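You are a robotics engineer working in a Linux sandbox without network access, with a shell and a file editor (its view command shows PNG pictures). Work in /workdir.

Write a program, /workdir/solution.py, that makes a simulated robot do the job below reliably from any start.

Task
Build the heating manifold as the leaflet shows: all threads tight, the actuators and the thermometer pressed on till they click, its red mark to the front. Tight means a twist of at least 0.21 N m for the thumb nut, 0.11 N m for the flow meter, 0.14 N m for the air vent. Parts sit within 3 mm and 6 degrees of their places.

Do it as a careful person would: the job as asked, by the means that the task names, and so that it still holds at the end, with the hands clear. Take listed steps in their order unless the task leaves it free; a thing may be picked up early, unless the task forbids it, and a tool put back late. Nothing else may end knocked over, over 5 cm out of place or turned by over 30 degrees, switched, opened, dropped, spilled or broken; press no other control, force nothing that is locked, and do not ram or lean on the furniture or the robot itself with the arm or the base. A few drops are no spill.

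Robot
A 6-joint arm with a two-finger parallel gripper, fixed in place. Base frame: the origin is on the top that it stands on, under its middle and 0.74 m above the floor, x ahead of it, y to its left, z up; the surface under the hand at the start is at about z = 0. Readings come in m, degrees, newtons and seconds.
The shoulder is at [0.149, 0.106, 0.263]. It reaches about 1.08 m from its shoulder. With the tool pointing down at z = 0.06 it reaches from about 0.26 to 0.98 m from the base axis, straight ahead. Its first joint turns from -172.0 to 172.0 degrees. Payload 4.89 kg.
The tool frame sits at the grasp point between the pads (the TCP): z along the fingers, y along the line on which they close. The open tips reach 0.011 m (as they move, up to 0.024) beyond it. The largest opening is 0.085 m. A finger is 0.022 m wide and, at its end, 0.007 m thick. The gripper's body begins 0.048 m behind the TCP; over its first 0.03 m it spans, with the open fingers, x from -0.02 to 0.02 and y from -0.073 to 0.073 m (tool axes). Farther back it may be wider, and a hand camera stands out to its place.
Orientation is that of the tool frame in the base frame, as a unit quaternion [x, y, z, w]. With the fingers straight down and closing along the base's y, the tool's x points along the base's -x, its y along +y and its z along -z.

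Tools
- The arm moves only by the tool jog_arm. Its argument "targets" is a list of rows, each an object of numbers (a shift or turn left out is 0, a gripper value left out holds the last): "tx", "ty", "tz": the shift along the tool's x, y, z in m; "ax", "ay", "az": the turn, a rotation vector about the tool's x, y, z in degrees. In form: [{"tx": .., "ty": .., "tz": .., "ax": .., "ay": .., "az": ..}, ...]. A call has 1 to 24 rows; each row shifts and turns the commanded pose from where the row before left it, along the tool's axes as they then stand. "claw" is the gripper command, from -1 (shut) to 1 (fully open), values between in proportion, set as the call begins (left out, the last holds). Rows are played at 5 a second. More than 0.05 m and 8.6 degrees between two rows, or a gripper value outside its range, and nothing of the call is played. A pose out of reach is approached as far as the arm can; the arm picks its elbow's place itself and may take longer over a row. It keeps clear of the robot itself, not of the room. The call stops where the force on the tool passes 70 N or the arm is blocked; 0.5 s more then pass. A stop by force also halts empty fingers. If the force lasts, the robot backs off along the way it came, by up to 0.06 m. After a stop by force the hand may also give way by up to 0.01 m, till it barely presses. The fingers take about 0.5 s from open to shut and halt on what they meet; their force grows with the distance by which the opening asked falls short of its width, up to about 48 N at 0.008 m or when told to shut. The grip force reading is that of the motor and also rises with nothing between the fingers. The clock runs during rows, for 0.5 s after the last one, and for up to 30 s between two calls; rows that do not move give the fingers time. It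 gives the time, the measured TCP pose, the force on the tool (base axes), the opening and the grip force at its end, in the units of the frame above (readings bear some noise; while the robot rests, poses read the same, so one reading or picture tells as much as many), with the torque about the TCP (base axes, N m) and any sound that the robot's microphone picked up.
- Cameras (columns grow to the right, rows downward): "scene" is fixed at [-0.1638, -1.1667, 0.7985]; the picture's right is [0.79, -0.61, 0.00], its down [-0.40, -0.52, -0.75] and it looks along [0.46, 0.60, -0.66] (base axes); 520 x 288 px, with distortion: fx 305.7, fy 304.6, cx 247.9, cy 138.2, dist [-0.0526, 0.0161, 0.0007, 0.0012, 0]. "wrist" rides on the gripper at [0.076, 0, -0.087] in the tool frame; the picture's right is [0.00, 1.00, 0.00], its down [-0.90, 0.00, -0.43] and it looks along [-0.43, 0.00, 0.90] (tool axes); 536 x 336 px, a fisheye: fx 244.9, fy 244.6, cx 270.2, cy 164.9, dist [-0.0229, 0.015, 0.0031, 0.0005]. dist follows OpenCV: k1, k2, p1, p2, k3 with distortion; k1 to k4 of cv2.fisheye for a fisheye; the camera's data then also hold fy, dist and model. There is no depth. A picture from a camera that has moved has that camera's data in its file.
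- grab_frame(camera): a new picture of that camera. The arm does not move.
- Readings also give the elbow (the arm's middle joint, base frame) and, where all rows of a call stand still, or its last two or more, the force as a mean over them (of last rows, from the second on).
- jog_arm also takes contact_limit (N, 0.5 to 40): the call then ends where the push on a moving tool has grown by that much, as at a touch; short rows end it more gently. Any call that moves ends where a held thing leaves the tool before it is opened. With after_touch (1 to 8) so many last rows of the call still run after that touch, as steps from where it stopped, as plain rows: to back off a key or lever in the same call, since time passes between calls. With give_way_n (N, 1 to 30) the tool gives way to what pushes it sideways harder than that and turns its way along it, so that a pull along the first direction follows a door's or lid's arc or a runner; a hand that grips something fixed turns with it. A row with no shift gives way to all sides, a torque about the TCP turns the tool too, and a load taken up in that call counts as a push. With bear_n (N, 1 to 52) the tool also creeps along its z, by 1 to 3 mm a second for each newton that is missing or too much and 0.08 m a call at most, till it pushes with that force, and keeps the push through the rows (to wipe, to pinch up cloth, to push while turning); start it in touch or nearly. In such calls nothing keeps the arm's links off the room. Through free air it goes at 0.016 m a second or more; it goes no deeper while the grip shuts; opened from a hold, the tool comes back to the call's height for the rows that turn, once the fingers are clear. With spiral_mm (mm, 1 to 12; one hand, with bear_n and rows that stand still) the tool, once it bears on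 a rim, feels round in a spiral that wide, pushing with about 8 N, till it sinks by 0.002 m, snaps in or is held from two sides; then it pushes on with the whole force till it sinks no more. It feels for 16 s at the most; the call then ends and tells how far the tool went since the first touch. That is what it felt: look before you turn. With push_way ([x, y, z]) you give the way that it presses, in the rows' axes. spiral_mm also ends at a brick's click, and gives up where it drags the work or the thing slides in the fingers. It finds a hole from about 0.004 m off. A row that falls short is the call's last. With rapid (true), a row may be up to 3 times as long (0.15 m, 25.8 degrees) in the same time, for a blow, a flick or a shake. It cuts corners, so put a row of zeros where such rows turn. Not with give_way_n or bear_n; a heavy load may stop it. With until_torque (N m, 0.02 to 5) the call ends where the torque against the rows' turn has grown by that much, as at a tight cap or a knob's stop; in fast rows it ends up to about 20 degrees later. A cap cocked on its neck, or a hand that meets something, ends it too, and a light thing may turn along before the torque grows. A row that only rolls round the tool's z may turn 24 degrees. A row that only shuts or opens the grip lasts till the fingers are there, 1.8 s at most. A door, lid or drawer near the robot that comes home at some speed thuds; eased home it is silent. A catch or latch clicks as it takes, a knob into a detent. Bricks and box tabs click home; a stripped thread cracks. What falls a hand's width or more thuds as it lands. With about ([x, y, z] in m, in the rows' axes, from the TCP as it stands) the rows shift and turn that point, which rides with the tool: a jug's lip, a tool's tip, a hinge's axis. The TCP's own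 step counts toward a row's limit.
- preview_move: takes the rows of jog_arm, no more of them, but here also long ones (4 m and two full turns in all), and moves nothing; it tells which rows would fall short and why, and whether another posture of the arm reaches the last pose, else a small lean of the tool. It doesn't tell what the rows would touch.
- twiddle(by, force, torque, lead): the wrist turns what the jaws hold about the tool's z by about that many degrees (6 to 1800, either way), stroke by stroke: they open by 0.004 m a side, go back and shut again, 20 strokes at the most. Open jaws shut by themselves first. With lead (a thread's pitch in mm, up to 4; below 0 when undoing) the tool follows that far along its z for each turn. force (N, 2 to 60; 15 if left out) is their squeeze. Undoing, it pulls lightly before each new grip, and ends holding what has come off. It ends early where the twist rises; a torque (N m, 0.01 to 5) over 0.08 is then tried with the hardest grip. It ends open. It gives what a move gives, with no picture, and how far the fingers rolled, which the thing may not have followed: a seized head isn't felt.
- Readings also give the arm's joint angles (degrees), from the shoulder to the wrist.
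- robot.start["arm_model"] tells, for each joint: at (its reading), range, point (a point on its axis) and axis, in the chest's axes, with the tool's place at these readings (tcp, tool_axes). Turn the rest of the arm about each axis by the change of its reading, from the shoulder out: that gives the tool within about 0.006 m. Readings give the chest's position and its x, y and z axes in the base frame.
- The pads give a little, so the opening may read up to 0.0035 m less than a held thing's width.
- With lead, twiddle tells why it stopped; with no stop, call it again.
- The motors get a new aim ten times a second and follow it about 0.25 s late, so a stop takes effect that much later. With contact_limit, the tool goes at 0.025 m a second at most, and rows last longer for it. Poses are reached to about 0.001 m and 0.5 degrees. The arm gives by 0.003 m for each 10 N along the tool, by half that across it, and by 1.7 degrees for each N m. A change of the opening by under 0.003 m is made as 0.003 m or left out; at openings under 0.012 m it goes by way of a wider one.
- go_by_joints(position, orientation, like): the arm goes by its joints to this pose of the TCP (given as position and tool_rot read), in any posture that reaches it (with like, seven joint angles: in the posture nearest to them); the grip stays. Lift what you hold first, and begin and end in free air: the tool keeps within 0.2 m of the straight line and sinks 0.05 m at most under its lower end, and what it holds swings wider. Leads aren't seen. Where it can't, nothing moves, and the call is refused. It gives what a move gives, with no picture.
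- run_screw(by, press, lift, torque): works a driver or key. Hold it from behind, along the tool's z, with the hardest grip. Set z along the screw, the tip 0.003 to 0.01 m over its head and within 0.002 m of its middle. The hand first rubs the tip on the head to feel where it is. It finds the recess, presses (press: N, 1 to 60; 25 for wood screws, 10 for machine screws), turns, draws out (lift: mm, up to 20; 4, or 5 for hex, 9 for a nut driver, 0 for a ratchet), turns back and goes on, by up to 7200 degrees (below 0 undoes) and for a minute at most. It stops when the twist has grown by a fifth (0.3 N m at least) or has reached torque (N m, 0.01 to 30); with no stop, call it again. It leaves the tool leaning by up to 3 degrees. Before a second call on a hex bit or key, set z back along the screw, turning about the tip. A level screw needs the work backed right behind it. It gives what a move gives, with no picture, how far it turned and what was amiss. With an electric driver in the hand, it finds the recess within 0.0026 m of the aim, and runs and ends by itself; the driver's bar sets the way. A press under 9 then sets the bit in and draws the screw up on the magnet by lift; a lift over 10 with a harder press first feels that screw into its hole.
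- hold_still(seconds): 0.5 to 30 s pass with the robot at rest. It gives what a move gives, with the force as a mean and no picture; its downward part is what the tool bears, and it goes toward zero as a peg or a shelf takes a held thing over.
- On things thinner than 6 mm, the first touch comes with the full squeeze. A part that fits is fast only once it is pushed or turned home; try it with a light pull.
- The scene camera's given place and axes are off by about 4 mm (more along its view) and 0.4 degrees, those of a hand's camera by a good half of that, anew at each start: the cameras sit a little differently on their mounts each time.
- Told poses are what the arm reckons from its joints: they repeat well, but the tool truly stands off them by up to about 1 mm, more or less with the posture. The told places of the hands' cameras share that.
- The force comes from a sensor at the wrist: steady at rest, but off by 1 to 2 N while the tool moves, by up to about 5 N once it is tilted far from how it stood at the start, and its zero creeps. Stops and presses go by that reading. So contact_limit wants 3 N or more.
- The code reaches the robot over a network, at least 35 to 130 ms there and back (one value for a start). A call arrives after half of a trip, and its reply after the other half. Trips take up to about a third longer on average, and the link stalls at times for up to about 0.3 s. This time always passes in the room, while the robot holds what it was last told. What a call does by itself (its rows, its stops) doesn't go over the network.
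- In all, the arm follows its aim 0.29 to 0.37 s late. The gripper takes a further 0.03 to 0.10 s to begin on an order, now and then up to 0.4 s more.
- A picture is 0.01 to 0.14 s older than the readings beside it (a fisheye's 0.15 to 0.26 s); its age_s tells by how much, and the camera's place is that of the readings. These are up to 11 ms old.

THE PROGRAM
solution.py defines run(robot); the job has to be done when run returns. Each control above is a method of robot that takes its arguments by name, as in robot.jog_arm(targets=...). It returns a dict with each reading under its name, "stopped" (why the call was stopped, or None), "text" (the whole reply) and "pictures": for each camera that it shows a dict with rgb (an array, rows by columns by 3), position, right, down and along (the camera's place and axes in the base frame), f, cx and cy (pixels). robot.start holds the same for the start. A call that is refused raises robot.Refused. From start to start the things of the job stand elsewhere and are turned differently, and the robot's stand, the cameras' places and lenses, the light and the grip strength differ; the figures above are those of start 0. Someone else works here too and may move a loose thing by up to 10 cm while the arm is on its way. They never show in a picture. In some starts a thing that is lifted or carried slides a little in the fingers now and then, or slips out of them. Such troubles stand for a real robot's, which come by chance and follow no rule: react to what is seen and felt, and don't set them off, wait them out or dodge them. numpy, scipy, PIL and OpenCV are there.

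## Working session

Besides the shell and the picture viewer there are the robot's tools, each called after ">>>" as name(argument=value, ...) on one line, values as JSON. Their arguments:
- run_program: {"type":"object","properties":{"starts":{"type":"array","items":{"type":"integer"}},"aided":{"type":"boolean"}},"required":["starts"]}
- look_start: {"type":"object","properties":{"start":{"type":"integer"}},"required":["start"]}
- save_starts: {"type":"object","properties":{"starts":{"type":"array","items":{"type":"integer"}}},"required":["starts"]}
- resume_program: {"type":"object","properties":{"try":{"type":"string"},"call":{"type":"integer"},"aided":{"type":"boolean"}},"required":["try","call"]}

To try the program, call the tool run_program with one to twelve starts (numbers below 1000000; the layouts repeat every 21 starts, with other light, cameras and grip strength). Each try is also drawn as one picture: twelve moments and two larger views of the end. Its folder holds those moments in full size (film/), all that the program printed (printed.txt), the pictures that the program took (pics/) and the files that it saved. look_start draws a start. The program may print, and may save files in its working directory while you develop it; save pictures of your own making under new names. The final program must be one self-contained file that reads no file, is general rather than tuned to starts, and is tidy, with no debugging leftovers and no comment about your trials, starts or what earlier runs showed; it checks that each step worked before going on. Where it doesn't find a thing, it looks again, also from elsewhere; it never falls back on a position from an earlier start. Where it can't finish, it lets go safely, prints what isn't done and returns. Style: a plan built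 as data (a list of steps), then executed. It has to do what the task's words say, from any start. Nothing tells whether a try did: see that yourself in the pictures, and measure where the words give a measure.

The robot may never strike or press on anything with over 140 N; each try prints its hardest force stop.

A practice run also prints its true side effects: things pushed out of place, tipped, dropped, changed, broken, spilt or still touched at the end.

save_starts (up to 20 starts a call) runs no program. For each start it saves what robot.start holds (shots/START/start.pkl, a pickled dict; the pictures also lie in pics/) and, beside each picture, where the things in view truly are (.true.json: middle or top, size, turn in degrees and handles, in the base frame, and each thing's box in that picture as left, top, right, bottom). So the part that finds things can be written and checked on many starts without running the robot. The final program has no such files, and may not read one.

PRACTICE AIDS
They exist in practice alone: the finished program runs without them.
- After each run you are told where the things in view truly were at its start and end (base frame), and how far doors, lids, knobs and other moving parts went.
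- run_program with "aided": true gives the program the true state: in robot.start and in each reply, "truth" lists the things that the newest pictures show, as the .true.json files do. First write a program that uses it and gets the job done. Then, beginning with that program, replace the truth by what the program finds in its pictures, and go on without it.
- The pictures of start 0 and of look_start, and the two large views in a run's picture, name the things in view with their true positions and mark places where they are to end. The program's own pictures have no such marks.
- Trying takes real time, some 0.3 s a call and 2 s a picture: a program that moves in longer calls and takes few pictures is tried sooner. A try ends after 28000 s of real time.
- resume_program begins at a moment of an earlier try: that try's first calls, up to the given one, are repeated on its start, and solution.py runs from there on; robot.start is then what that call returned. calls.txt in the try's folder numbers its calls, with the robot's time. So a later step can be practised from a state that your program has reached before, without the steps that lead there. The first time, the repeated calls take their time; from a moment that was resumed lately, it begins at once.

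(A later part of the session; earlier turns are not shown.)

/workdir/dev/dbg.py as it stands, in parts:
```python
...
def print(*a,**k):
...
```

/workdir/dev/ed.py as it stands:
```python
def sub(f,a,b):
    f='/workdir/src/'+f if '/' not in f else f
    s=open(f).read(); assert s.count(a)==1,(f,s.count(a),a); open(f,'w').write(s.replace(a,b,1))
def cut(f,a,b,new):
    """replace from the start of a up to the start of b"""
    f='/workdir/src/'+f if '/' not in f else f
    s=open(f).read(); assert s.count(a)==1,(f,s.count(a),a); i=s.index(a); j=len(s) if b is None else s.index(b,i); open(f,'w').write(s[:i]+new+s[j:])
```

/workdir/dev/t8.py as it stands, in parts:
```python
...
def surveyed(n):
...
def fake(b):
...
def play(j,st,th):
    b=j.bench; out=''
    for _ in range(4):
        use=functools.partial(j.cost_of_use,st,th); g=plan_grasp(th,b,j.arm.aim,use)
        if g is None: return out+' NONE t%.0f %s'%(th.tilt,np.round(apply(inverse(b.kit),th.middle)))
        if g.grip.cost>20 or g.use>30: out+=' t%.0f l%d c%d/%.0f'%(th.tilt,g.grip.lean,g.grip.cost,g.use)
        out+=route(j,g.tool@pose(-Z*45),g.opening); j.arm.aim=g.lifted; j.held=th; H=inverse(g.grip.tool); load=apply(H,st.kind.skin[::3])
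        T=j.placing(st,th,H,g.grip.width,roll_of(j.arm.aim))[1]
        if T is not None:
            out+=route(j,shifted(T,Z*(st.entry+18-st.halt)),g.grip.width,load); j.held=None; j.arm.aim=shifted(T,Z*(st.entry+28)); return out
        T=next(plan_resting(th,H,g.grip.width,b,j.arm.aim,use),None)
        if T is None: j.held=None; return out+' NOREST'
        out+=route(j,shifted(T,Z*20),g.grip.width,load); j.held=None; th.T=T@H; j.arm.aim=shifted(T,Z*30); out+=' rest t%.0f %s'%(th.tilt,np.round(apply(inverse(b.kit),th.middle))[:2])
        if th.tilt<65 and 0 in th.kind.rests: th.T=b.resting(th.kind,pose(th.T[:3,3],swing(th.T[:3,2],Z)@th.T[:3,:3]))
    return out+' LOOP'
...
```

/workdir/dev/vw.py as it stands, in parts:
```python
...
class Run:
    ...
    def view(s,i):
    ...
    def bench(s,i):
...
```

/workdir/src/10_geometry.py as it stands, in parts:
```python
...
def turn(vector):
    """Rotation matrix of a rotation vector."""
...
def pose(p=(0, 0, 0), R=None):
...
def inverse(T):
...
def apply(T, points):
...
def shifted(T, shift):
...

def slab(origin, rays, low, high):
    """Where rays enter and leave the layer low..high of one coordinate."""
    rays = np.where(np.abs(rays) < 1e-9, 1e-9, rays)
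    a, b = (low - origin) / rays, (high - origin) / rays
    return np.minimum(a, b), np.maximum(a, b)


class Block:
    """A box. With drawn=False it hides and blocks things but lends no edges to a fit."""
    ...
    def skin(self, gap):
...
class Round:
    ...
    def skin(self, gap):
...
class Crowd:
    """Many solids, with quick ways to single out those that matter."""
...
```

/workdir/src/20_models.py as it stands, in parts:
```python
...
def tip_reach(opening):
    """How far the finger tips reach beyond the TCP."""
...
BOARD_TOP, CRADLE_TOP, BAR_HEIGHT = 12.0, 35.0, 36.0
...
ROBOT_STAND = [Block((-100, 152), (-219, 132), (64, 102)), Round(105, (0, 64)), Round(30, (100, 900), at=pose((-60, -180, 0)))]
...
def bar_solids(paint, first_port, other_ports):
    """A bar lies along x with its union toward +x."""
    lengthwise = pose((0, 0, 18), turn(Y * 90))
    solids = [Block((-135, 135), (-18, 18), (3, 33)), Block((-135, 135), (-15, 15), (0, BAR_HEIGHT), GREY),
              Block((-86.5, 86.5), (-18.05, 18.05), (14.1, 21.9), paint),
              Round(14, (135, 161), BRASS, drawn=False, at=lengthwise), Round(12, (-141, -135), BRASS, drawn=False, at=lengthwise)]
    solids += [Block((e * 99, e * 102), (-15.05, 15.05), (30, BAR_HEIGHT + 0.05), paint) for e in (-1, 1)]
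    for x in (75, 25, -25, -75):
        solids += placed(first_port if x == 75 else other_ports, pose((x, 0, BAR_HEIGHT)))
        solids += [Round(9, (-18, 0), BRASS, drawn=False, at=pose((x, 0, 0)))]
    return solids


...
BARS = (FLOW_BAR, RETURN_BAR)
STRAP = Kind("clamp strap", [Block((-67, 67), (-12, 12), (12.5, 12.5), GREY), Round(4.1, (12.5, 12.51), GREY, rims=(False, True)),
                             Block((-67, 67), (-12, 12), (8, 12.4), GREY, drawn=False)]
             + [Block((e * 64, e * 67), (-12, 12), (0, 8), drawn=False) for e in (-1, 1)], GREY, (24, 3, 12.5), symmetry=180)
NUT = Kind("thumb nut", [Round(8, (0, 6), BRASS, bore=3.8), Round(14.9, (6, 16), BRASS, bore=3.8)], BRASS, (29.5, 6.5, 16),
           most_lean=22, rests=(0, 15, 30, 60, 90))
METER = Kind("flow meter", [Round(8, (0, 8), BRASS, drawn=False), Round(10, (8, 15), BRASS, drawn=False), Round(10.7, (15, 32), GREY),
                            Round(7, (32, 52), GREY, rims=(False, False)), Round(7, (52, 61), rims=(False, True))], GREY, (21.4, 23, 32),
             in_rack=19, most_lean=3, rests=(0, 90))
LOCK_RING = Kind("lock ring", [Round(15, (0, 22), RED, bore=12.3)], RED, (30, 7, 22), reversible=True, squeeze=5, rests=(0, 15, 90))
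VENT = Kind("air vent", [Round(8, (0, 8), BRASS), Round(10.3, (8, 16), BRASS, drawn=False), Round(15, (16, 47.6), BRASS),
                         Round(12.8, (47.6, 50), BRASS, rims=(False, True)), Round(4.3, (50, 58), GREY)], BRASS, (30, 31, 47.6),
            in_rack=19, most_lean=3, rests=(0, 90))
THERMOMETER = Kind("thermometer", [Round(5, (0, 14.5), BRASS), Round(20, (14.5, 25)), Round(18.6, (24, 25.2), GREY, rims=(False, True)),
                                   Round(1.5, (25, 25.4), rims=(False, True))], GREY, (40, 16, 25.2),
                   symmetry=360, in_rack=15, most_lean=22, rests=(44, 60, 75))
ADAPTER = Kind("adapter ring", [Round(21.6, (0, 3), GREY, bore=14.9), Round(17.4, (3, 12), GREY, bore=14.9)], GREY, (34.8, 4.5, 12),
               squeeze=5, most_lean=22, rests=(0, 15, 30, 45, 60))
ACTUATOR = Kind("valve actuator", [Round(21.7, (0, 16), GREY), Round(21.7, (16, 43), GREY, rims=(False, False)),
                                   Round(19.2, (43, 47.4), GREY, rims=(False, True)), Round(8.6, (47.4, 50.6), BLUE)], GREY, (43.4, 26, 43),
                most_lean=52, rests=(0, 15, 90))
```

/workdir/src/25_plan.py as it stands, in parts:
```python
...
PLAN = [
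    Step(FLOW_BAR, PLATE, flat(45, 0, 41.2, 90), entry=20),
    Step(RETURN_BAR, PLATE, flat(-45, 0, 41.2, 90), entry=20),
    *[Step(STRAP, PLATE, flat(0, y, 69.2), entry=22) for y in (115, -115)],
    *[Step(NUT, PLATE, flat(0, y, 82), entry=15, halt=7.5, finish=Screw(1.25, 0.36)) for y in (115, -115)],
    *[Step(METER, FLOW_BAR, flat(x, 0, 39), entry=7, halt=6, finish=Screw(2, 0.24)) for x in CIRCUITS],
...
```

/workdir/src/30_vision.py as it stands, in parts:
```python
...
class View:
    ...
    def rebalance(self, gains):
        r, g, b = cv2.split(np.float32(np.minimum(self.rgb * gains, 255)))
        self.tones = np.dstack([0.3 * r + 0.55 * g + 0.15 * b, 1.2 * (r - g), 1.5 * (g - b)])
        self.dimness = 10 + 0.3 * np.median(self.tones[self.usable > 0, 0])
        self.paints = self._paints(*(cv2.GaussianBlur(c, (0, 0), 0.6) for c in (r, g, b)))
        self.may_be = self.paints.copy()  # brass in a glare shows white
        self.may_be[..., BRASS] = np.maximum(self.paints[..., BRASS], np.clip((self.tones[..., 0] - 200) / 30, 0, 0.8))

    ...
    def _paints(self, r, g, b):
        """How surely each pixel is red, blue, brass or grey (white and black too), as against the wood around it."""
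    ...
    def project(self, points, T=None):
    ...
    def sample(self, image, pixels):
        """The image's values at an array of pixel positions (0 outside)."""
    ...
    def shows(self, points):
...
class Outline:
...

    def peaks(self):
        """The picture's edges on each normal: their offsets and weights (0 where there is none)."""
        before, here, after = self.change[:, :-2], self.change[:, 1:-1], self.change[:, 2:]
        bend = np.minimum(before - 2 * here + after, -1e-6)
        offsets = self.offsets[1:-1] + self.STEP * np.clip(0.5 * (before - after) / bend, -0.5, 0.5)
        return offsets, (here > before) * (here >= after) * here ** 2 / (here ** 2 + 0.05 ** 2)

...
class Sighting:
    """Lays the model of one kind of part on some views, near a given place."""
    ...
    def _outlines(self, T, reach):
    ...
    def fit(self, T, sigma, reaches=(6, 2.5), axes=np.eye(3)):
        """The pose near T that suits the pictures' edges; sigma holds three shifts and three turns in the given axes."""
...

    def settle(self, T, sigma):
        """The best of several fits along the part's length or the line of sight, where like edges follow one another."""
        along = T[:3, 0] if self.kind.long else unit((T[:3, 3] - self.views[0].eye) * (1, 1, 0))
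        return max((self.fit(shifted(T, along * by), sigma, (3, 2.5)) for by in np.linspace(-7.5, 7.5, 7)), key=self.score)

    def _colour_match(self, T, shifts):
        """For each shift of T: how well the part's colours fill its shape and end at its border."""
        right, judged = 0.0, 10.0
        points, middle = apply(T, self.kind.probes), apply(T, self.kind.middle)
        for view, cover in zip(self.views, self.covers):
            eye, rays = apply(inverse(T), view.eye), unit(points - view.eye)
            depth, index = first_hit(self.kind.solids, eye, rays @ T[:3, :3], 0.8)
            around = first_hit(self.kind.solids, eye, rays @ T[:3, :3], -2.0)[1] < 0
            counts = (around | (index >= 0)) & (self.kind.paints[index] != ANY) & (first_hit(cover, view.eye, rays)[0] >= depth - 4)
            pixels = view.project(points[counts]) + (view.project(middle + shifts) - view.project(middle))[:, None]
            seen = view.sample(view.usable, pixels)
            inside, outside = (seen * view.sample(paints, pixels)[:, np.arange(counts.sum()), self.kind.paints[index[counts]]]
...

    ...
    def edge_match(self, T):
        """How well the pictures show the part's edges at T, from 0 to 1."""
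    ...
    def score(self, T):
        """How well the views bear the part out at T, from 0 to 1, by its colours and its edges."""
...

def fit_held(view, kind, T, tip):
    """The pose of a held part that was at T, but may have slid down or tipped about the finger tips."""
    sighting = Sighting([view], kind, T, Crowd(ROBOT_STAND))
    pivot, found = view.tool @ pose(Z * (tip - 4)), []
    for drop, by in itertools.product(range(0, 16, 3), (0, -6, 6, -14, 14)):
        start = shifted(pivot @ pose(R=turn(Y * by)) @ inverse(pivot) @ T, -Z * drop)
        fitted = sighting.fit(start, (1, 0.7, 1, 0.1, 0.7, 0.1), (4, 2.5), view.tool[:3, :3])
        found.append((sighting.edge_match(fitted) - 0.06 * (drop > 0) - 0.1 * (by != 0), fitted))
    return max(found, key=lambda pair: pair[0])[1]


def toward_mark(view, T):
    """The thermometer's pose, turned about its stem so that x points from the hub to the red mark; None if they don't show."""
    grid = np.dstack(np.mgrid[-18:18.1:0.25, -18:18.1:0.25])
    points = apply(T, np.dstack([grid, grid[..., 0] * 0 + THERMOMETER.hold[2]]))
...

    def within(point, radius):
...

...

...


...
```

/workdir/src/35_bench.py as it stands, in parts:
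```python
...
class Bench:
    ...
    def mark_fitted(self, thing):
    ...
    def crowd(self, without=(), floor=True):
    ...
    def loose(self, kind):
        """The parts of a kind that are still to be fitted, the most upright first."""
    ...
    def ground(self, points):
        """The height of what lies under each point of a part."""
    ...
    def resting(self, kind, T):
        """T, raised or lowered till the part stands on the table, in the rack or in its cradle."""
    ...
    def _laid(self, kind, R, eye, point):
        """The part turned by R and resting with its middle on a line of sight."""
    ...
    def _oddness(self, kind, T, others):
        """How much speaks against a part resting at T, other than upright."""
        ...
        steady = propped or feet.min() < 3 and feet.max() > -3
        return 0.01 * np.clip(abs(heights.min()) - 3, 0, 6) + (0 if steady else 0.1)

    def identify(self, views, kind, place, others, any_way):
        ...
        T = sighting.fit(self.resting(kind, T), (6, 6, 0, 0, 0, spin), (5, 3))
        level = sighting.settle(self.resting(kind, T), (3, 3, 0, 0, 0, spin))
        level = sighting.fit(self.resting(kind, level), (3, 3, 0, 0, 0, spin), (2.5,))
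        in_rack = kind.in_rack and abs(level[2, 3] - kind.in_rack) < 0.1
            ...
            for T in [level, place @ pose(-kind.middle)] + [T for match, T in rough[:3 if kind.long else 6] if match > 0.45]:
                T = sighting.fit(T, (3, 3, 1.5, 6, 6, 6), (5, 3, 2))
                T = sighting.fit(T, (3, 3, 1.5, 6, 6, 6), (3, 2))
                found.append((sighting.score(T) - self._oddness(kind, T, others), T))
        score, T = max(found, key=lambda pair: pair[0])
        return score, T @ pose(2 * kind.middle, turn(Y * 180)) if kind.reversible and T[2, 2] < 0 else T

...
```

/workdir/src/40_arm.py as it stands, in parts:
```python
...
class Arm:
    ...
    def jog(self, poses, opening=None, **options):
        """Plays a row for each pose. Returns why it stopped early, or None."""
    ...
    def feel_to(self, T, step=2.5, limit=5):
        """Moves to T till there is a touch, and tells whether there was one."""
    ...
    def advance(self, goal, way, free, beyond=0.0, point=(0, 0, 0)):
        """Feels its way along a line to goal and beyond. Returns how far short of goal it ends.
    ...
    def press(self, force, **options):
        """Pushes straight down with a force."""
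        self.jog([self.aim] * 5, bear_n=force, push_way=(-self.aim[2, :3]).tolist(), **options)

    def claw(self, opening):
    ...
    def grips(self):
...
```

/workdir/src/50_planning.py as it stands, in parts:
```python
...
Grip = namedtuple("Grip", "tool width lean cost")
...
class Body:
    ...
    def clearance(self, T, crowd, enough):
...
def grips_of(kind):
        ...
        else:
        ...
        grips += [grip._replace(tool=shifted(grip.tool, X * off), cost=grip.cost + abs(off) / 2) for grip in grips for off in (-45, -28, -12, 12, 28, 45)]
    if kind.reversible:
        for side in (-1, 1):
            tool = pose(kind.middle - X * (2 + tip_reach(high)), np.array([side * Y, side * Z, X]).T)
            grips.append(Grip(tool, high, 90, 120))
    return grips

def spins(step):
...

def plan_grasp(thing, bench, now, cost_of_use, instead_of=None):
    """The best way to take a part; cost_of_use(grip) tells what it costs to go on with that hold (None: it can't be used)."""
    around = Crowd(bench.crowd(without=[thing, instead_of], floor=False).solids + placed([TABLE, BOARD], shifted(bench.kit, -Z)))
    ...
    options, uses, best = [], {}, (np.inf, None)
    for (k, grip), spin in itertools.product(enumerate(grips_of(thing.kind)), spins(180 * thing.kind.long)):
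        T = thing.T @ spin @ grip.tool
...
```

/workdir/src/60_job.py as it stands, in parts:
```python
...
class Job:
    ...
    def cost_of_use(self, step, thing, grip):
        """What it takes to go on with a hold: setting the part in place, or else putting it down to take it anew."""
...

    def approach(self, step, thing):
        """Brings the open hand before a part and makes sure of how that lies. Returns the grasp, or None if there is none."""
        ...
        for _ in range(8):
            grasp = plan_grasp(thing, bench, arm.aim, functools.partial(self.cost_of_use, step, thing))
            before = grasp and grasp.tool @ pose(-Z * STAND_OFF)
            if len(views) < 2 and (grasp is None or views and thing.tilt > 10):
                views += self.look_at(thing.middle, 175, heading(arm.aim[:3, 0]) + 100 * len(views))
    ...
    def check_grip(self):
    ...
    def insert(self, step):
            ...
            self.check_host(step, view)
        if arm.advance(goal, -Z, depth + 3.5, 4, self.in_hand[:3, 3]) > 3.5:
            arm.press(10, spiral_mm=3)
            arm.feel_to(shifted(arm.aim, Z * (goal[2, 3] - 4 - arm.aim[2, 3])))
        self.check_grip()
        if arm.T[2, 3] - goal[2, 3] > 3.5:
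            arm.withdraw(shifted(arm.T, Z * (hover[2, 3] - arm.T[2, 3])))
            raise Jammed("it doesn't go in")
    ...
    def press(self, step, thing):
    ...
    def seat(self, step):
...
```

View /workdir/v/s0.png

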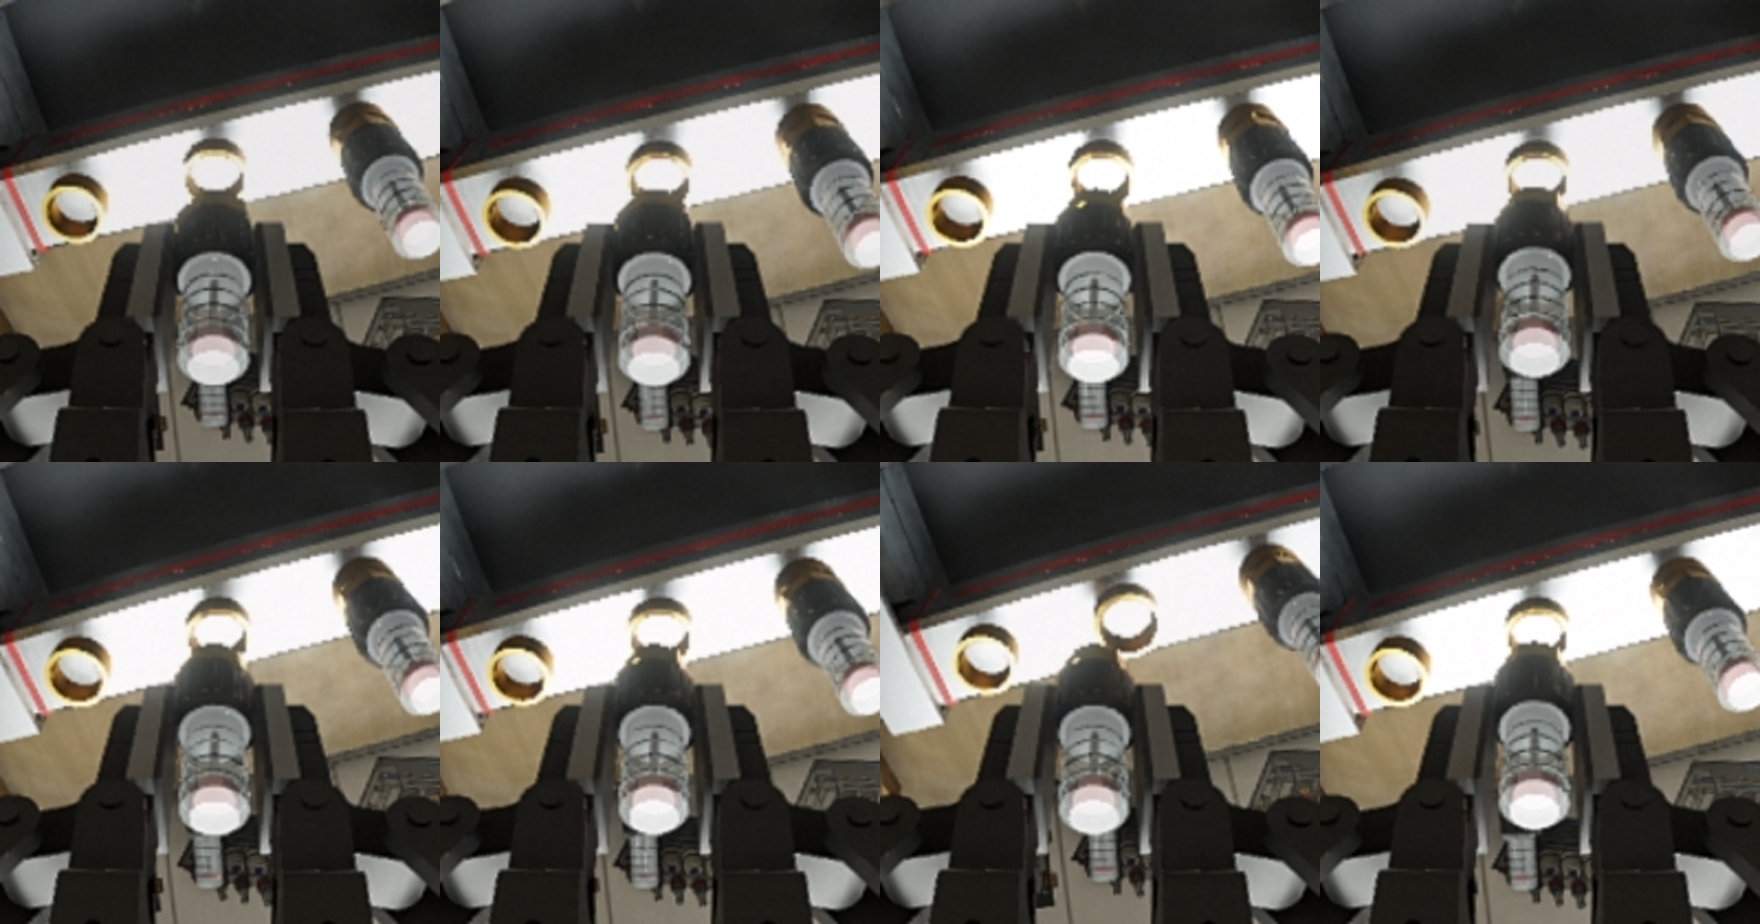

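```bash
cd /workdir/dev; export OMP_NUM_THREADS=1 OPENBLAS_NUM_THREADS=1; cat > a.py <<'E'
from t10 import *
ims=[]
for n,ii in (('016_start0',(30,38,39)),('016_start3',(37,38)),('016_start13',(13,16))):
  R=Run(n)
  for i in ii:
    r=R.recs[i]; b=R.bench(i); v=R.view(i)
    for th in [t for t in b.things if t.kind in BARS]:
        xs=np.arange(-140,140,0.25); P=apply(th.T,np.stack([np.c_[xs,xs*0+y,xs*0+36] for y in (-8,-4,0,4,8)])); ok=v.shows(P).all(0)
        t=v.sample(v.tones,v.project(P)).mean(0); c=np.abs(t[:,1])+np.maximum(-t[:,2],0); out=[]
        for e in (-1,1):
            m=ok&(xs*e>89)&(xs*e<106)
            if m.sum()>60:
                w=np.maximum(c-(c[m].max()+np.median(c[m]))/2,0)*m; out.append('%.1f w%.1f'%(w@xs/w.sum(),(w>0).sum()/4))
        print(n,i,th.kind.name,out)
E
python a.py
```

```text
016_start0 30 return bar ['-99.0 w3.2']
016_start0 30 flow bar ['-98.4 w3.5']
016_start0 38 return bar ['-98.5 w3.8']
016_start0 38 flow bar ['-98.3 w4.2', '96.1 w4.0']
016_start0 39 return bar ['-98.2 w3.8', '96.6 w4.0']
016_start0 39 flow bar ['-98.0 w3.8', '96.3 w4.8']
016_start3 37 return bar ['-99.4 w3.8']
016_start3 37 flow bar ['-98.9 w4.0', '96.4 w4.0']
016_start3 38 return bar ['-98.5 w4.0', '97.8 w3.5']
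016_start3 38 flow bar ['-98.2 w4.0']
016_start13 13 return bar []
016_start13 13 flow bar ['95.7 w3.2']
016_start13 16 return bar ['96.4 w3.2']
016_start13 16 flow bar ['97.5 w3.0']
```

```bash
cd /workdir/dev; export OMP_NUM_THREADS=1 OPENBLAS_NUM_THREADS=1; cat > e.py <<'E'
from ed import *
sub('20_models.py','''Block((e * 99, e * 102), (-15.05, 15.05), (30, BAR_HEIGHT + 0.05), paint) for e in (-1, 1)]''','''Block((x - 1.7, x + 1.7), (-15.05, 15.05), (30, BAR_HEIGHT + 0.05), paint) for x in (-98.4, 96.3)]''')
cut('30_vision.py','    def settle(','    def _colour_match','''    def likeliest(self, T, shifts, count):
        """T at those few of some shifts where the pictures have the most edges along the part's."""
        merits, picks = sum(outline.merits(T, shifts) for outline in self._outlines(T, 1)), []
        for _ in range(count):
            picks.append(shifts[merits.argmax()])
            merits[np.linalg.norm(shifts - picks[-1], axis=1) < 1.9] = -1
        return [shifted(T, shift) for shift in picks]

    def settle(self, T, sigma, reach):
        """The best fit within some reach of T on its level."""
        starts = self.likeliest(T, lattice((-reach, reach), (-reach, reach), (0, 0)), 3)
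        return max((self.fit(start, sigma, (3, 2)) for start in starts), key=self.score)

''')
sub('30_vision.py','''    def peaks(self):''','''    def merits(self, T, shifts):
        """For each shift of the model at T, how much of the outline then lies on edges of the picture."""
        pixels = self.view.project(apply(T, self.points) + shifts[:, None])
        across = sum(self.view.sample(self.view.slopes[k], pixels) * self.normals[:, k, None] for k in (0, 1))
        change = np.sum(across ** 2, axis=-1)
        return np.sum(change / (change + 0.1 ** 2), axis=1)

    def peaks(self):''')
sub('30_vision.py','''        self.paints = self._paints(''','''        scale = np.float32(self.usable / (self.tones[..., 0] + self.dimness))[..., None]
        self.slopes = [cv2.Sobel(self.tones, -1, dx, 1 - dx, scale=1 / 8) * scale for dx in (1, 0)]
        self.paints = self._paints(''')
sub('10_geometry.py','''def slab(''','''def lattice(*ranges):
    """The points with whole coordinates in a box."""
    return np.array(list(itertools.product(*(range(low, high + 1) for low, high in ranges))), float)


def slab(''')
sub('35_bench.py','''        level = sighting.settle(self.resting(kind, T), (3, 3, 0, 0, 0, spin))
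''','''        level = sighting.settle(self.resting(kind, T), (3, 3, 0, 0, 0, spin), 9)
''')
cut('30_vision.py','def fit_held(','def toward_mark','''def fit_held(view, kind, T, tip):
    """The pose of a held part that was at T, but may have slid or tipped between the fingers."""
    sighting, axes = Sighting([view], kind, T, Crowd(ROBOT_STAND)), view.tool[:3, :3]
    pivot, found = view.tool @ pose(Z * (tip - 4)), []
    for by in (0, -6, 6, -13, 13):
        tipped = pivot @ pose(R=turn(Y * by)) @ inverse(pivot) @ T
        for start in [tipped] + sighting.likeliest(tipped, lattice((-5, 5), (-1, 1), (-5, 15)) @ axes.T, 3):
            fitted = sighting.fit(start, (1, 0.7, 1, 0.1, 0.7, 0.1), (3, 2), axes)
            x, _, z = (start - tipped)[:3, 3] @ axes
            found.append((sighting.edge_match(fitted) - 0.015 * abs(x) - 0.015 * min(abs(z), 4) - 0.1 * (by != 0), fitted))
    return max(found, key=lambda pair: pair[0])[1]


''')
E
python e.py
A="016_start0 016_start1 016_start2 016_start3 016_start4 016_start5 016_start9 016_start13"; B="015_start0 015_start1 015_start2 015_start7 015_start5 015_start9 015_start13 014_start0"
python t10.py $A > /tmp/a.txt & python t10.py $B > /tmp/b.txt; wait; cat /tmp/a.txt /tmp/b.txt | grep -v '^[0-9_a-z]* $'
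python t11.py $A > /tmp/a.txt & python t11.py $B > /tmp/b.txt; wait; cat /tmp/a.txt /tmp/b.txt | grep -v '^[0-9_a-z]* $'
```

```text
016_start0 36 flow m True 0.69 [ 9.6 -0.3  0. ] t0/0
016_start2 20 clamp  True 0.84 [ 1.3  1.  -3.4] t6/5
016_start4 20 clamp  True 0.82 [ 0.2 -2.6 -3.6] t6/6
016_start5 34 thumb  True 0.76 [-2.  -0.8  4.7] t26/48
016_start9 20 clamp  True 0.80 [-0.2 -2.4  1.4] t10/5 | 36 flow m True 0.81 [ 0.7 -1.7  0. ] t0/0 | 65 valve  True 0.84 [ 1.  -1.8  0. ] t0/0
flow b 0.64 0.63/0.57 | return 0.63 0.68/0.61 | clamp  0.75 0.85/0.79 | thumb  0.52 0.79/0.68 | flow m 0.57 0.80/0.69 | lock r 0.55 0.81/0.58 | air ve 0.41 0.81/0.77 | thermo 0.32 0.86/0.85 | adapte 0.49 0.73/0.61 | valve  0.68 0.74/0.64 30 s
015_start1 47 lock r True 0.80 [1.4 1.3 2.9] t89/90
015_start7 26 clamp  False 0.00 [0. 0. 0.] t5/5 | 61 air ve True 0.64 [-1.4  1.4 -0. ] t0/0
015_start9 11 flow b True 0.67 [-1.8 -1.2  0.1] t0/0 | 22 flow b True 0.66 [-1.3 -1.2  0.1] t0/0
flow b 0.65 0.63/0.59 | return 0.68 0.66/0.65 | clamp  0.87 0.87/0.00 | thumb  0.61 0.80/0.69 | flow m 0.49 0.81/0.69 | lock r 0.34 0.83/0.80 | air ve 0.73 0.79/0.64 | thermo 0.52 0.86/0.70 | adapte 0.30 0.70/0.70 | valve  0.52 0.73/0.68 17 s
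016_start0 29 thumb  0.47 moved [-0.   1.1  0.8] err [-1.4 -0.6 -0.6] t0/15 | 35 flow m 0.64 moved [5.9 0.2 3.2] err None t1/None
016_start1 12 flow b 0.59 moved [1.1 0.5 3.1] err [-1.3 -0.5  1.5] t0/0 | 35 flow m 0.60 moved [2.2 0.9 1.3] err None t1/None | 50 lock r 0.64 moved [-0.3  0.4 -1.5] err [-1.  -0.1  0.3] t1/178
016_start2 31 flow m 0.46 moved [-3.2  0.8 10.1] err None t1/None
016_start3 36 flow m 0.68 moved [ 3.4 -0.1  0.6] err None t1/None
016_start4 18 clamp  0.64 moved [ 0.2 -0.2  0.3] err [ 1.4  0.2 -0.3] t0/0
016_start5 44 flow m 0.53 moved [5.1 0.4 2.1] err None t1/None | 57 lock r 0.54 moved [-1.   0.7  1.6] err [ 1.4 -0.3 -1.1] t1/0 | 79 valve  0.55 moved [-0.   0.1  1.7] err [-1.7 -0.6  2.4] t1/0
016_start9 18 clamp  0.60 moved [ 0.8 -0.3  0.4] err [ 0.1  0.3 -0.2] t0/3 | 21 clamp  0.74 moved [ 0.6 -0.4 -0.2] err [ 1.9  1.1 -0.1] t0/8 | 27 thumb  0.65 moved [-0.1 -0.8  0.4] err [ 1.5  0.7 -0.8] t1/1 | 33 flow m 0.59 moved [ 2.5 -0.8  1.2] err [ 1.6  0.5 -2.5] t1/1 | 37 flow m 0.61 moved [-1.  -1.   1.1] err None t1/None | 48 lock r 0.74 moved [-1.2 -0.7  0.1] err [-0.2  0.7  1.1] t2/178 | 54 thermo 0.74 moved [-0.5 -0.6  1.3] err None t0/None | 72 valve  0.73 moved [-0.2 -1.1  0.5] err [ 0.5  1.4 -0.6] t0/0
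016_start13 18 clamp  0.72 moved [-0.4  0.   0.2] err [0.9 0.  0.4] t0/4
flow b [-0.56 -0.42  0.95  0.6 ] [0.54 0.34 0.5  0.03]
return [-0.23 -0.59  2.38  0.59] [0.52 0.54 0.49 0.02]
clamp  [ 0.5  -0.12  0.14  0.67] [0.58 0.47 0.61 0.08]
thumb  [-0.21 -0.19  0.16  0.57] [0.81 0.49 0.5  0.05]
flow m [ 0.2  -0.15 -1.03  0.59] [0.64 0.31 0.66 0.05]
lock r [ 0.35 -0.3  -0.37  0.58] [0.55 0.44 0.55 0.05]
adapte [ 0.13 -0.44 -0.34  0.51] [0.36 0.52 0.52 0.05]
valve  [ 0.17  0.05 -0.01  0.69] [0.76 0.62 1.01 0.06] 16 s
015_start0 21 clamp  0.76 moved [-0.6  0.3 -0.5] err [0.8 0.6 0.1] t1/5
015_start1 36 flow m 0.45 moved [-1.4  1.1  0.9] err None t1/None
015_start2 22 clamp  0.64 moved [ 0.3 -0.1 -0.1] err [-0.3 -0.2  0.6] t0/3
015_start7 18 flow b 0.61 moved [ 1.5  0.4 -1.3] err [-1.1 -0.9  1.6] t1/1 | 30 clamp  0.80 moved [-0.2  0.7  0.6] err [ 0.2 -0.8  1. ] t1/4 | 57 air ve 0.54 moved [-1.1  0.5  2.9] err None t2/None
015_start13 18 clamp  0.69 moved [-0.2  0.2  1. ] err [ 0.3 -0.5  1.5] t0/6 | 45 lock r 0.55 moved [-1.3  0.1 -1.3] err [ 1.  -0.8 -1.1] t1/1
014_start0 55 thumb  0.59 moved [-0.3  0.4  0.8] err [-0.1  0.8 -0.3] t0/3
flow b [-0.7  -0.31  0.61  0.6 ] [0.58 0.37 0.52 0.02]
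return [-0.35 -0.3   2.44  0.59] [0.43 0.38 0.41 0.03]
clamp  [ 0.36 -0.15  0.46  0.69] [0.36 0.44 0.66 0.08]
thumb  [ 0.1  -0.02 -0.04  0.59] [0.3  0.46 0.37 0.04]
flow m [ 0.25 -0.3  -1.03  0.58] [0.36 0.26 0.62 0.03]
lock r [-0.12 -0.38 -0.43  0.57] [0.37 0.31 0.55 0.03]
adapte [-0.09  0.53 -0.57  0.5 ] [0.08 0.41 0.36 0.05]
valve  [-0.33  0.05 -0.21  0.65] [0.05 0.07 0.22 0.02] 9 s
```

```bash
cd /workdir/dev; export OMP_NUM_THREADS=1 OPENBLAS_NUM_THREADS=1; cat t9.py; cat sets.py | head -40; cat > e.py <<'E'
from ed import *
sub('30_vision.py','lattice((-5, 5), (-1, 1), (-5, 15))','lattice((-7, 7), (-1, 1), (-5, 15))')
sub('35_bench.py','''                T = sighting.fit(T, (3, 3, 1.5, 6, 6, 6), (5, 3, 2))
                T = sighting.fit(T, (3, 3, 1.5, 6, 6, 6), (3, 2))
                found.append((sighting.score(T) - self._oddness(kind, T, others), T))
''','''                T = sighting.fit(T, (3, 3, 1.5, 6, 6, 6), (5, 3, 2))
                laid = sighting.likeliest(self._laid(kind, T[:3, :3], eye, apply(T, kind.middle)), lattice((-4, 4), (-4, 4), (0, 0)), 1)[0]
                for T in (sighting.fit(T, (3, 3, 1.5, 6, 6, 6), (3, 2)), sighting.fit(laid, (3, 3, 0.3, 6, 6, 6), (3, 2))):
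                    found.append((sighting.score(T) - self._oddness(kind, T, others), T))
''')
sub('35_bench.py','0.01 * np.clip(abs(heights.min()) - 3, 0, 6)','0.012 * np.clip(abs(heights.min()) - 1.2, 0, 6)')
E
python e.py
A="016_start0 016_start1 016_start2 016_start3 016_start4 016_start5 016_start9 016_start13"; B="015_start0 015_start1 015_start2 015_start7 015_start5 015_start9 015_start13 014_start0"
python t10.py $A > /tmp/a.txt & python t10.py $B > /tmp/b.txt; wait; cat /tmp/a.txt /tmp/b.txt | grep -v '^[0-9_a-z]* $'
```

```text
from sets import *
from multiprocessing import Pool
S=survey_sets()
def one(name):
    f,K,T=S[name]; V=f(); t1=time.process_time(); b=Bench(K); b.search(V,WANT)
    mins=' '.join('%s %.2f'%(k.name.replace(' ','')[:5],min([t.score for t in b.things if t.kind is k]+[1])) for k in WANT)
    return '%s %.0fs %d %s\n    %s  || %s'%(name,time.process_time()-t1,len(b.things),[k.name for k in b.missing(WANT).elements()],mins," | ".join(x for x in report(b,T) if not(x[-2:] in("d0","d1","d2") or " t0" in x[-3:])) if '-v' in sys.argv else '')
if __name__=='__main__':
    cv2.setNumThreads(1)
    with Pool(2) as p:
        for x in p.imap(one,[a for a in sys.argv[1:] if a in S] or list(S)): print(x,flush=True)
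from vw import *
def survey_sets():
    out={}
    for n in sorted(RUNS):
        s=load(n);K,M=cal[n]; out['s%d'%n]=(lambda s=s,M=M,K=K:(lambda g:[mkview(r,M,g) for r in s[1:10]])(white_balance([mkview(r,M) for r in s[1:5]],K)),K,truths(s))
    for d in sorted(glob.glob('/workdir/runs/*/views.pkl')):
        name=d.split('/')[-2]
        if int(name[:3])<15: continue
        try: R=Run(name)
        except Exception as e: continue
        idx=[i for i,r in enumerate(R.recs) if r['kit'] is not None]
        if not idx: continue
        i0=idx[0]; out[name]=(lambda R=R,i0=i0:[R.view(i) for i in range(i0-4,i0+5)],R.recs[i0]['kit'],truths(R.recs[:i0+5]))
    return out
016_start0 36 flow m True 0.69 [ 9.6 -0.3  0. ] t0/0
016_start2 42 flow m True 0.70 [ 0.4 -2.2 -1.4] t94/94
016_start5 34 thumb  True 0.75 [-2.6  0.6  1.6] t25/48
016_start9 20 clamp  True 0.80 [-0.3 -3.  -5.3] t26/5 | 36 flow m True 0.81 [ 0.7 -1.7  0. ] t0/0 | 65 valve  True 0.84 [ 1.  -1.8  0. ] t0/0
flow b 0.64 0.63/0.57 | return 0.63 0.68/0.61 | clamp  0.64 0.85/0.79 | thumb  0.53 0.79/0.68 | flow m 0.57 0.80/0.69 | lock r 0.55 0.81/0.58 | air ve 0.41 0.81/0.77 | thermo 0.32 0.86/0.85 | adapte 0.49 0.73/0.59 | valve  0.68 0.74/0.64 39 s
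015_start1 47 lock r True 0.77 [1.4 1.3 2.9] t89/90
015_start7 26 clamp  False 0.00 [0. 0. 0.] t5/5 | 61 air ve True 0.64 [-1.4  1.4 -0. ] t0/0
015_start9 11 flow b True 0.67 [-1.8 -1.2  0.1] t0/0 | 22 flow b True 0.66 [-1.3 -1.2  0.1] t0/0
015_start13 17 clamp  True 0.83 [-1.1  0.9 -1.8] t11/5
flow b 0.65 0.63/0.59 | return 0.68 0.66/0.65 | clamp  0.87 0.87/0.00 | thumb  0.61 0.80/0.69 | flow m 0.49 0.81/0.69 | lock r 0.34 0.83/0.77 | air ve 0.73 0.79/0.64 | thermo 0.52 0.86/0.70 | adapte 0.30 0.70/0.70 | valve  0.52 0.73/0.68 21 s
```

```bash
cd /workdir/dev; export OMP_NUM_THREADS=1 OPENBLAS_NUM_THREADS=1; cat > e.py <<'E'
from ed import *
sub('35_bench.py','''        return 0.012 * np.clip(abs(heights.min()) - 1.2, 0, 6) + (0 if steady else 0.1)''','''        rolled_over = kind.long * abs(T[2, 1] * T[2, 2])
        return 0.012 * np.clip(abs(heights.min()) - 1.2, 0, 6) + 0.1 * (not steady) + 0.15 * rolled_over''')
sub('60_job.py','thing.tilt > 10','thing.tilt > 4')
E
python e.py; python t10.py 016_start9 016_start4 016_start2 015_start13; timeout 560 python t9.py -v 2>&1 | grep -v '^   .*|| $' | cut -c1-260 | sed 's/^ .*||/      /'
```

```text
016_start9 20 clamp  True 0.78 [ 0.4 -1.8 -1. ] t9/5 | 36 flow m True 0.81 [ 0.7 -1.7  0. ] t0/0 | 65 valve  True 0.84 [ 1.  -1.8  0. ] t0/0
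016_start4 
016_start2 42 flow m True 0.70 [ 0.4 -2.2 -1.4] t94/94
015_start13 
flow b 0.60 0.63/0.61 | return 0.66 0.68/0.66 | clamp  1.02 0.83/0.78 | thumb  0.53 0.78/0.71 | flow m 0.52 0.81/0.70 | lock r 0.51 0.82/0.77 | air ve 0.41 0.81/0.78 | thermo 0.52 0.86/0.86 | adapte 0.54 0.75/0.59 | valve  1.06 0.75/0.65 17 s
s0 20s 20 []
       clamp  0.78 d3 t8/6 | thumb  0.79 d1 t17/18
s1 19s 20 []
       clamp  0.79 d1 t6/5 | lock r 0.81 d3 t87/90
s2 22s 20 []
       clamp  0.82 d0 t7/5 | adapte 0.71 d1 t25/23
s3 18s 20 []
       clamp  0.82 d6 t0/5 | lock r 0.82 d3 t88/90
s4 21s 20 []
       clamp  0.79 d1 t8/6 | lock r 0.82 d1 t30/29 | adapte 0.80 d1 t34/33 | thumb  0.71 d2 t75/68
s6 21s 20 []
       lock r 0.84 d1 t35/33 | adapte 0.78 d1 t28/26
s7 19s 20 []
       clamp  0.81 d1 t6/8
s9 17s 20 []
       clamp  0.91 d1 t5/5 | clamp  0.82 d3 t9/5 | lock r 0.71 d5 t0/90
s11 20s 20 []
       clamp  0.80 d3 t8/5 | thumb  0.79 d3 t59/58 | adapte 0.79 d2 t31/29
s15 21s 20 []
       clamp  0.81 d2 t8/5 | clamp  0.81 d1 t7/5 | lock r 0.87 d1 t90/90
s17 20s 20 []
       clamp  0.78 d1 t7/5 | lock r 0.86 d0 t88/90 | adapte 0.73 d1 t21/18
s18 19s 20 []
       clamp  0.76 d3 t7/5 | lock r 0.79 d2 t87/90 | lock r 0.59 d5 t64/90
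s19 20s 20 []
       clamp  0.78 d1 t9/5 | thumb  0.64 d2 t82/90
015_start0 17s 20 []
       clamp  0.82 d2 t11/6 | thumb  0.81 d1 t19/18
015_start1 17s 20 []
       clamp  0.79 d2 t8/5 | lock r 0.81 d1 t89/90
015_start13 15s 20 []
       clamp  0.87 d6 t0/5 | clamp  0.76 d1 t9/5
015_start2 15s 20 []
       clamp  0.78 d1 t6/5 | adapte 0.74 d1 t27/23
015_start4 19s 20 []
       clamp  0.74 d2 t7/6 | lock r 0.83 d1 t30/29 | adapte 0.79 d0 t34/33 | thumb  0.68 d1 t69/68
015_start5 21s 20 []
       clamp  0.72 d1 t7/5 | thumb  0.68 d1 t44/48 | thumb  0.63 d2 t70/69
015_start7 13s 20 []
       clamp  0.77 d2 t5/8
015_start9 24s 20 []
       clamp  0.89 d2 t5/5 | clamp  0.79 d1 t11/5 | lock r 0.74 d3 | lock r 0.74 d3 | lock r 0.73 d5 t0/90
016_start0 19s 20 []
       clamp  0.81 d2 t11/6 | thumb  0.80 d2 t18/18
016_start1 17s 20 []
       clamp  0.80 d1 t7/5 | lock r 0.81 d0 t89/90
016_start13 15s 20 []
       clamp  0.87 d6 t0/5 | clamp  0.76 d1 t9/5
016_start2 17s 20 []
       clamp  0.80 d1 t6/5 | adapte 0.74 d1 t27/23
016_start3 20s 20 []
       clamp  0.82 d3 t8/5 | lock r 0.80 d1 t87/90
016_start4 23s 20 []
       clamp  0.72 d1 t7/6 | lock r 0.84 d1 t30/29 | adapte 0.79 d1 t34/33 | thumb  0.68 d2 t75/68
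016_start5 22s 20 []
       clamp  0.64 d1 t11/5 | thumb  0.66 d2 t40/48 | thumb  0.64 d3 t70/69
016_start9 17s 20 []
       clamp  0.88 d2 t6/5 | clamp  0.81 d0 t10/5 | lock r 0.70 d6 t0/90
```

```bash
cd /workdir; for r in runs/01[456]*/log.txt; do awk -v r=$r '/^STEP/{k=$3" "$4} /take>claw/{ for(i=1;i<=NF;i++) if($i ~ /^w[0-9]/) a[k]=a[k]" "$i } END{print substr(r,6,11), "ADP" a["adapter ring"], " RING" a["lock ring"]}' $r; done; grep -h "SAYS" runs/01[45]*/log.txt | sort | uniq -c | sort -rn | head -12; grep -n "look 62" -A7 runs/016_start1/log.txt | cut -c1-150
```

```text
014_start0/ ADP  RING
014_start7/ ADP  RING
015_start0/ ADP  RING
015_start1/ ADP  RING w28.7/20 w29.0/19 w28.7/19
015_start13 ADP  RING w30.0/22 w29.6/18 w28.9/18
015_start2/ ADP  RING
015_start4/ ADP  RING
015_start5/ ADP  RING
015_start7/ ADP w34.4/18 w34.4/18 w34.4/18  RING w29.2/18 w29.6/21 w30.0/21
015_start9/ ADP  RING
016_start0/ ADP  RING
016_start1/ ADP w34.7/18 w35.6/19 w34.3/19  RING w28.7/19 w29.0/19 w30.0/19
016_start13 ADP w34.8/22 w35.2/22 w35.2/22  RING w29.3/18 w29.6/18 w28.9/19
016_start2/ ADP w35.5/29 w35.5/29 w35.5/29  RING w30.1/24 w30.1/24 w30.1/24
016_start3/ ADP  RING
016_start4/ ADP  RING
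016_start5/ ADP w34.3/18 w35.3/20 w34.8/21  RING w30.0/20 w29.3/16 w29.5/17
016_start9/ ADP w34.4/19 w35.7/24 w34.4/19  RING w29.5/19 w29.5/19 w28.8/19
     15 SAYS thermometer: there is none that the hand can get at
     14 SAYS flow bar: it isn't where it was
      9 SAYS clamp strap: there is none to be had
      7 SAYS thumb nut: there is none that the hand can get at
      7 SAYS thumb nut: there is no clear way
      6 SAYS flow meter: there is none that the hand can get at
      4 SAYS thumb nut: it doesn't go in
      4 SAYS return bar: it isn't where it was
      3 SAYS air vent: it doesn't go in
      3 SAYS Not done: thumb nut
      2 SAYS cpu 35
      2 SAYS Not done: thermometer
427: #366 look 62 fetch>approach
428-  refresh adapter ring 0.74 [-251.0, -235.0, 6.0] true-est [0.0, -0.4, 0.0] tilt 0/0
429- #367 t1153 fetch>take>advance>feel_to [-251.3, -234.4, 42.4] r20 l0 F [0.0, -1.0, -0.0] w49.2/0 
430- #368 t1155 fetch>take>advance>feel_to [-251.1, -234.5, 28.4] r20 l0 F [0.0, -1.0, 0.0] w49.2/0 
431- #369 t1156 fetch>take>claw [-251.0, -234.4, 28.5] r20 l0 F [0.0, -1.0, 1.0] w35.6/19 
432- #370 t1157 fetch>take>follow [-250.9, -233.9, 48.7] r20 l0 F [0.0, -2.0, 0.0] w35.6/20 
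433-  took lean 0 cost 0 in hand [-0.5, 0.0, 28.4]
434- #372 t1161 insert>travel>follow [-45.4, -23.3, 137.7] r24 l0 F [0.0, -2.0, 0.0] w29.7/0 stopped in row 15: the held thing left the tool; the comm
```

```bash
cd /workdir/dev; export OMP_NUM_THREADS=1 OPENBLAS_NUM_THREADS=1; cat > e.py <<'E'
from ed import *
cut('50_planning.py','    if kind.reversible:\n        for side','    return grips','''    if not kind.long:
        length = kind.skin[:, 2].max()
        for side, past in itertools.product((-1, 1), (4, -2)):
            tool = pose(kind.middle + X * (past - tip_reach(length)), np.array([side * Y, side * Z, X]).T)
            grips.append(Grip(tool, length, 90, 125 - past))
''')
sub('50_planning.py','''def plan_grasp(thing, bench, now, cost_of_use, instead_of=None):
    """The best way to take a part; cost_of_use(grip) tells what it costs to go on with that hold (None: it can't be used)."""''',
'''def plan_grasp(thing, bench, now, cost_of_use, instead_of=None, step=15):
    """The best way to take a part, or None; holds are tried step degrees apart around it.

    cost_of_use(grip) tells what it costs to go on with a hold (None: it can't be used)."""''')
sub('50_planning.py','spins(180 * thing.kind.long)):','spins(180 if thing.kind.long else step)):')
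sub('60_job.py','''            grasp = plan_grasp(thing, bench, arm.aim, functools.partial(self.cost_of_use, step, thing))
''','''            grasp = self.best_grasp(step, thing)
''')
sub('60_job.py','''    def approach(self, step, thing):''','''    def best_grasp(self, step, thing):
        plan = functools.partial(plan_grasp, thing, self.bench, self.arm.aim, functools.partial(self.cost_of_use, step, thing))
        return plan() or plan(step=4)

    def approach(self, step, thing):''')
sub('20_models.py','rests=(0, 15, 30, 60, 90))','rests=(0, 15, 30, 60, 90, 180))')
sub('20_models.py','rests=(0, 15, 30, 45, 60))','rests=(0, 15, 30, 45, 60, 180))')
sub('20_models.py','rests=(44, 60, 75))','rests=(44, 60, 75, 180))')
sub('60_job.py','''        if arm.advance(goal, -Z, depth + 3.5, 4, self.in_hand[:3, 3]) > 3.5:
            arm.press(10, spiral_mm=3)
            arm.feel_to(shifted(arm.aim, Z * (goal[2, 3] - 4 - arm.aim[2, 3])))
        self.check_grip()
        if arm.T[2, 3] - goal[2, 3] > 3.5:
''','''        short, entered = arm.advance(goal, -Z, depth + 3.5, 4, self.in_hand[:3, 3]), True
        if depth < 3:  # its height doesn't tell whether it is in the hole or on the rim
            entered = arm.feel_round(4)
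        elif short > 3.5:
            arm.feel_round(3)
            arm.feel_to(shifted(arm.aim, Z * (goal[2, 3] - 4 - arm.aim[2, 3])))
        self.check_grip()
        if not entered or arm.T[2, 3] - goal[2, 3] > 3.5:
''')
sub('40_arm.py','''        self.jog([self.aim] * 5, bear_n=force, push_way=(-self.aim[2, :3]).tolist(), **options)
''','''        return self.jog([self.aim] * 5, bear_n=force, push_way=(-self.aim[2, :3]).tolist(), **options)

    def feel_round(self, width):
        """Feels for a hole in a spiral, and tells whether the held part is in one."""
        return "sank" in (self.press(10, spiral_mm=width) or "")
''')
sub('/workdir/dev/t8.py',"g=plan_grasp(th,b,j.arm.aim,use)","g=j.best_grasp(st,th)")
E
python e.py; cat > t12.py <<'E'
# planner on dropped parts: t12.py kindprefix count
from t8 import *
from multiprocessing import Pool
TILTS={NUT:(0,180,90,67),METER:(94,),LOCK_RING:(0,90),VENT:(82,),THERMOMETER:(180,44),ADAPTER:(0,180),ACTUATOR:(0,90),STRAP:(0,180,90)}
def one(a):
    k,seed=a; st=PLAN[k]; rng=np.random.default_rng(seed*100+k); n=[0,1,2,3,7,9,11,18][seed%8]; b=surveyed(n); j=fake(b)
    for s in PLAN[:k]:
        th=b.loose(s.kind)[0]; th.T=j.seat(s); b.mark_fitted(th)
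    th=b.loose(st.kind)[0]; c=b.crowd(without=[th],floor=False); tilt=rng.choice(TILTS[st.kind])
    while True:
        p=np.r_[rng.uniform(-260,165),rng.uniform(-350,200),25]
        if abs(p[0])<95 and abs(p[1])<150: continue
        R=turn(Z*rng.uniform(0,360))@turn((X if st.kind.long else Y)*tilt); T=b.resting(st.kind,b.kit@pose(p-R@st.kind.middle,R)); P=apply(T,st.kind.skin)
        if c.clearance(P,1)>-0.01 and np.ptp(b.ground(P))==0: break
    th.T=T; t0=time.time(); o=play(j,st,th)
    return k,tilt,any(x in o for x in('NO','LOOP')),'%s n%d t%d %s %.0fs:%s'%(st.kind.name[:6],n,tilt,np.round(p[:2]),time.time()-t0,o)
if __name__=='__main__':
    for n in [0,1,2,3,7,9,11,18]: surveyed(n)
    C=Counter();B=Counter()
    with Pool(2) as p:
        for k,tilt,bad,txt in p.imap(one,[(int(k),s) for k in sys.argv[1].split(',') for s in range(int(sys.argv[2]))]):
            C[k,int(tilt)]+=1; B[k,int(tilt)]+=bad
            if bad or '-v' in sys.argv: print(txt[:170],flush=True)
    print({k:'%d/%d'%(B[k],C[k]) for k in C})
E
ls /tmp/bench*; cat > a.py <<'E'
from vw import *
import t8
for n,i,k,s in (('016_start4',31,NUT,5),('016_start4',29,NUT,5),('016_start4',30,NUT,5),('016_start1',69,ADAPTER,16)):
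    R=Run(n); b=R.bench(i); th=[t for t in b.things if t.kind is k and not t.fitted][0]; j=t8.fake(b); t0=time.time(); print(n,t8.play(j,PLAN[s],th),time.time()-t0)
E
python a.py
```

```text
/tmp/bench0.pkl
/tmp/bench1.pkl
/tmp/bench11.pkl
/tmp/bench15.pkl
/tmp/bench17.pkl
/tmp/bench18.pkl
/tmp/bench19.pkl
/tmp/bench2.pkl
/tmp/bench3.pkl
/tmp/bench4.pkl
/tmp/bench6.pkl
/tmp/bench7.pkl
/tmp/bench9.pkl
016_start4  t66 l75 c102/93 rest t30 [  0. 250.] 2.0388922691345215
016_start4  t67 l75 c102/93 rest t30 [  0. 250.] 2.028925657272339
016_start4  t66 l75 c108/93 rest t30 [  0. 250.] 2.003845453262329
016_start1  t180 l135 c141/254 rest t180 [225. 325.] t180 l120 c135/138 rest t60 [225. 500.] 1.8435423374176025
```

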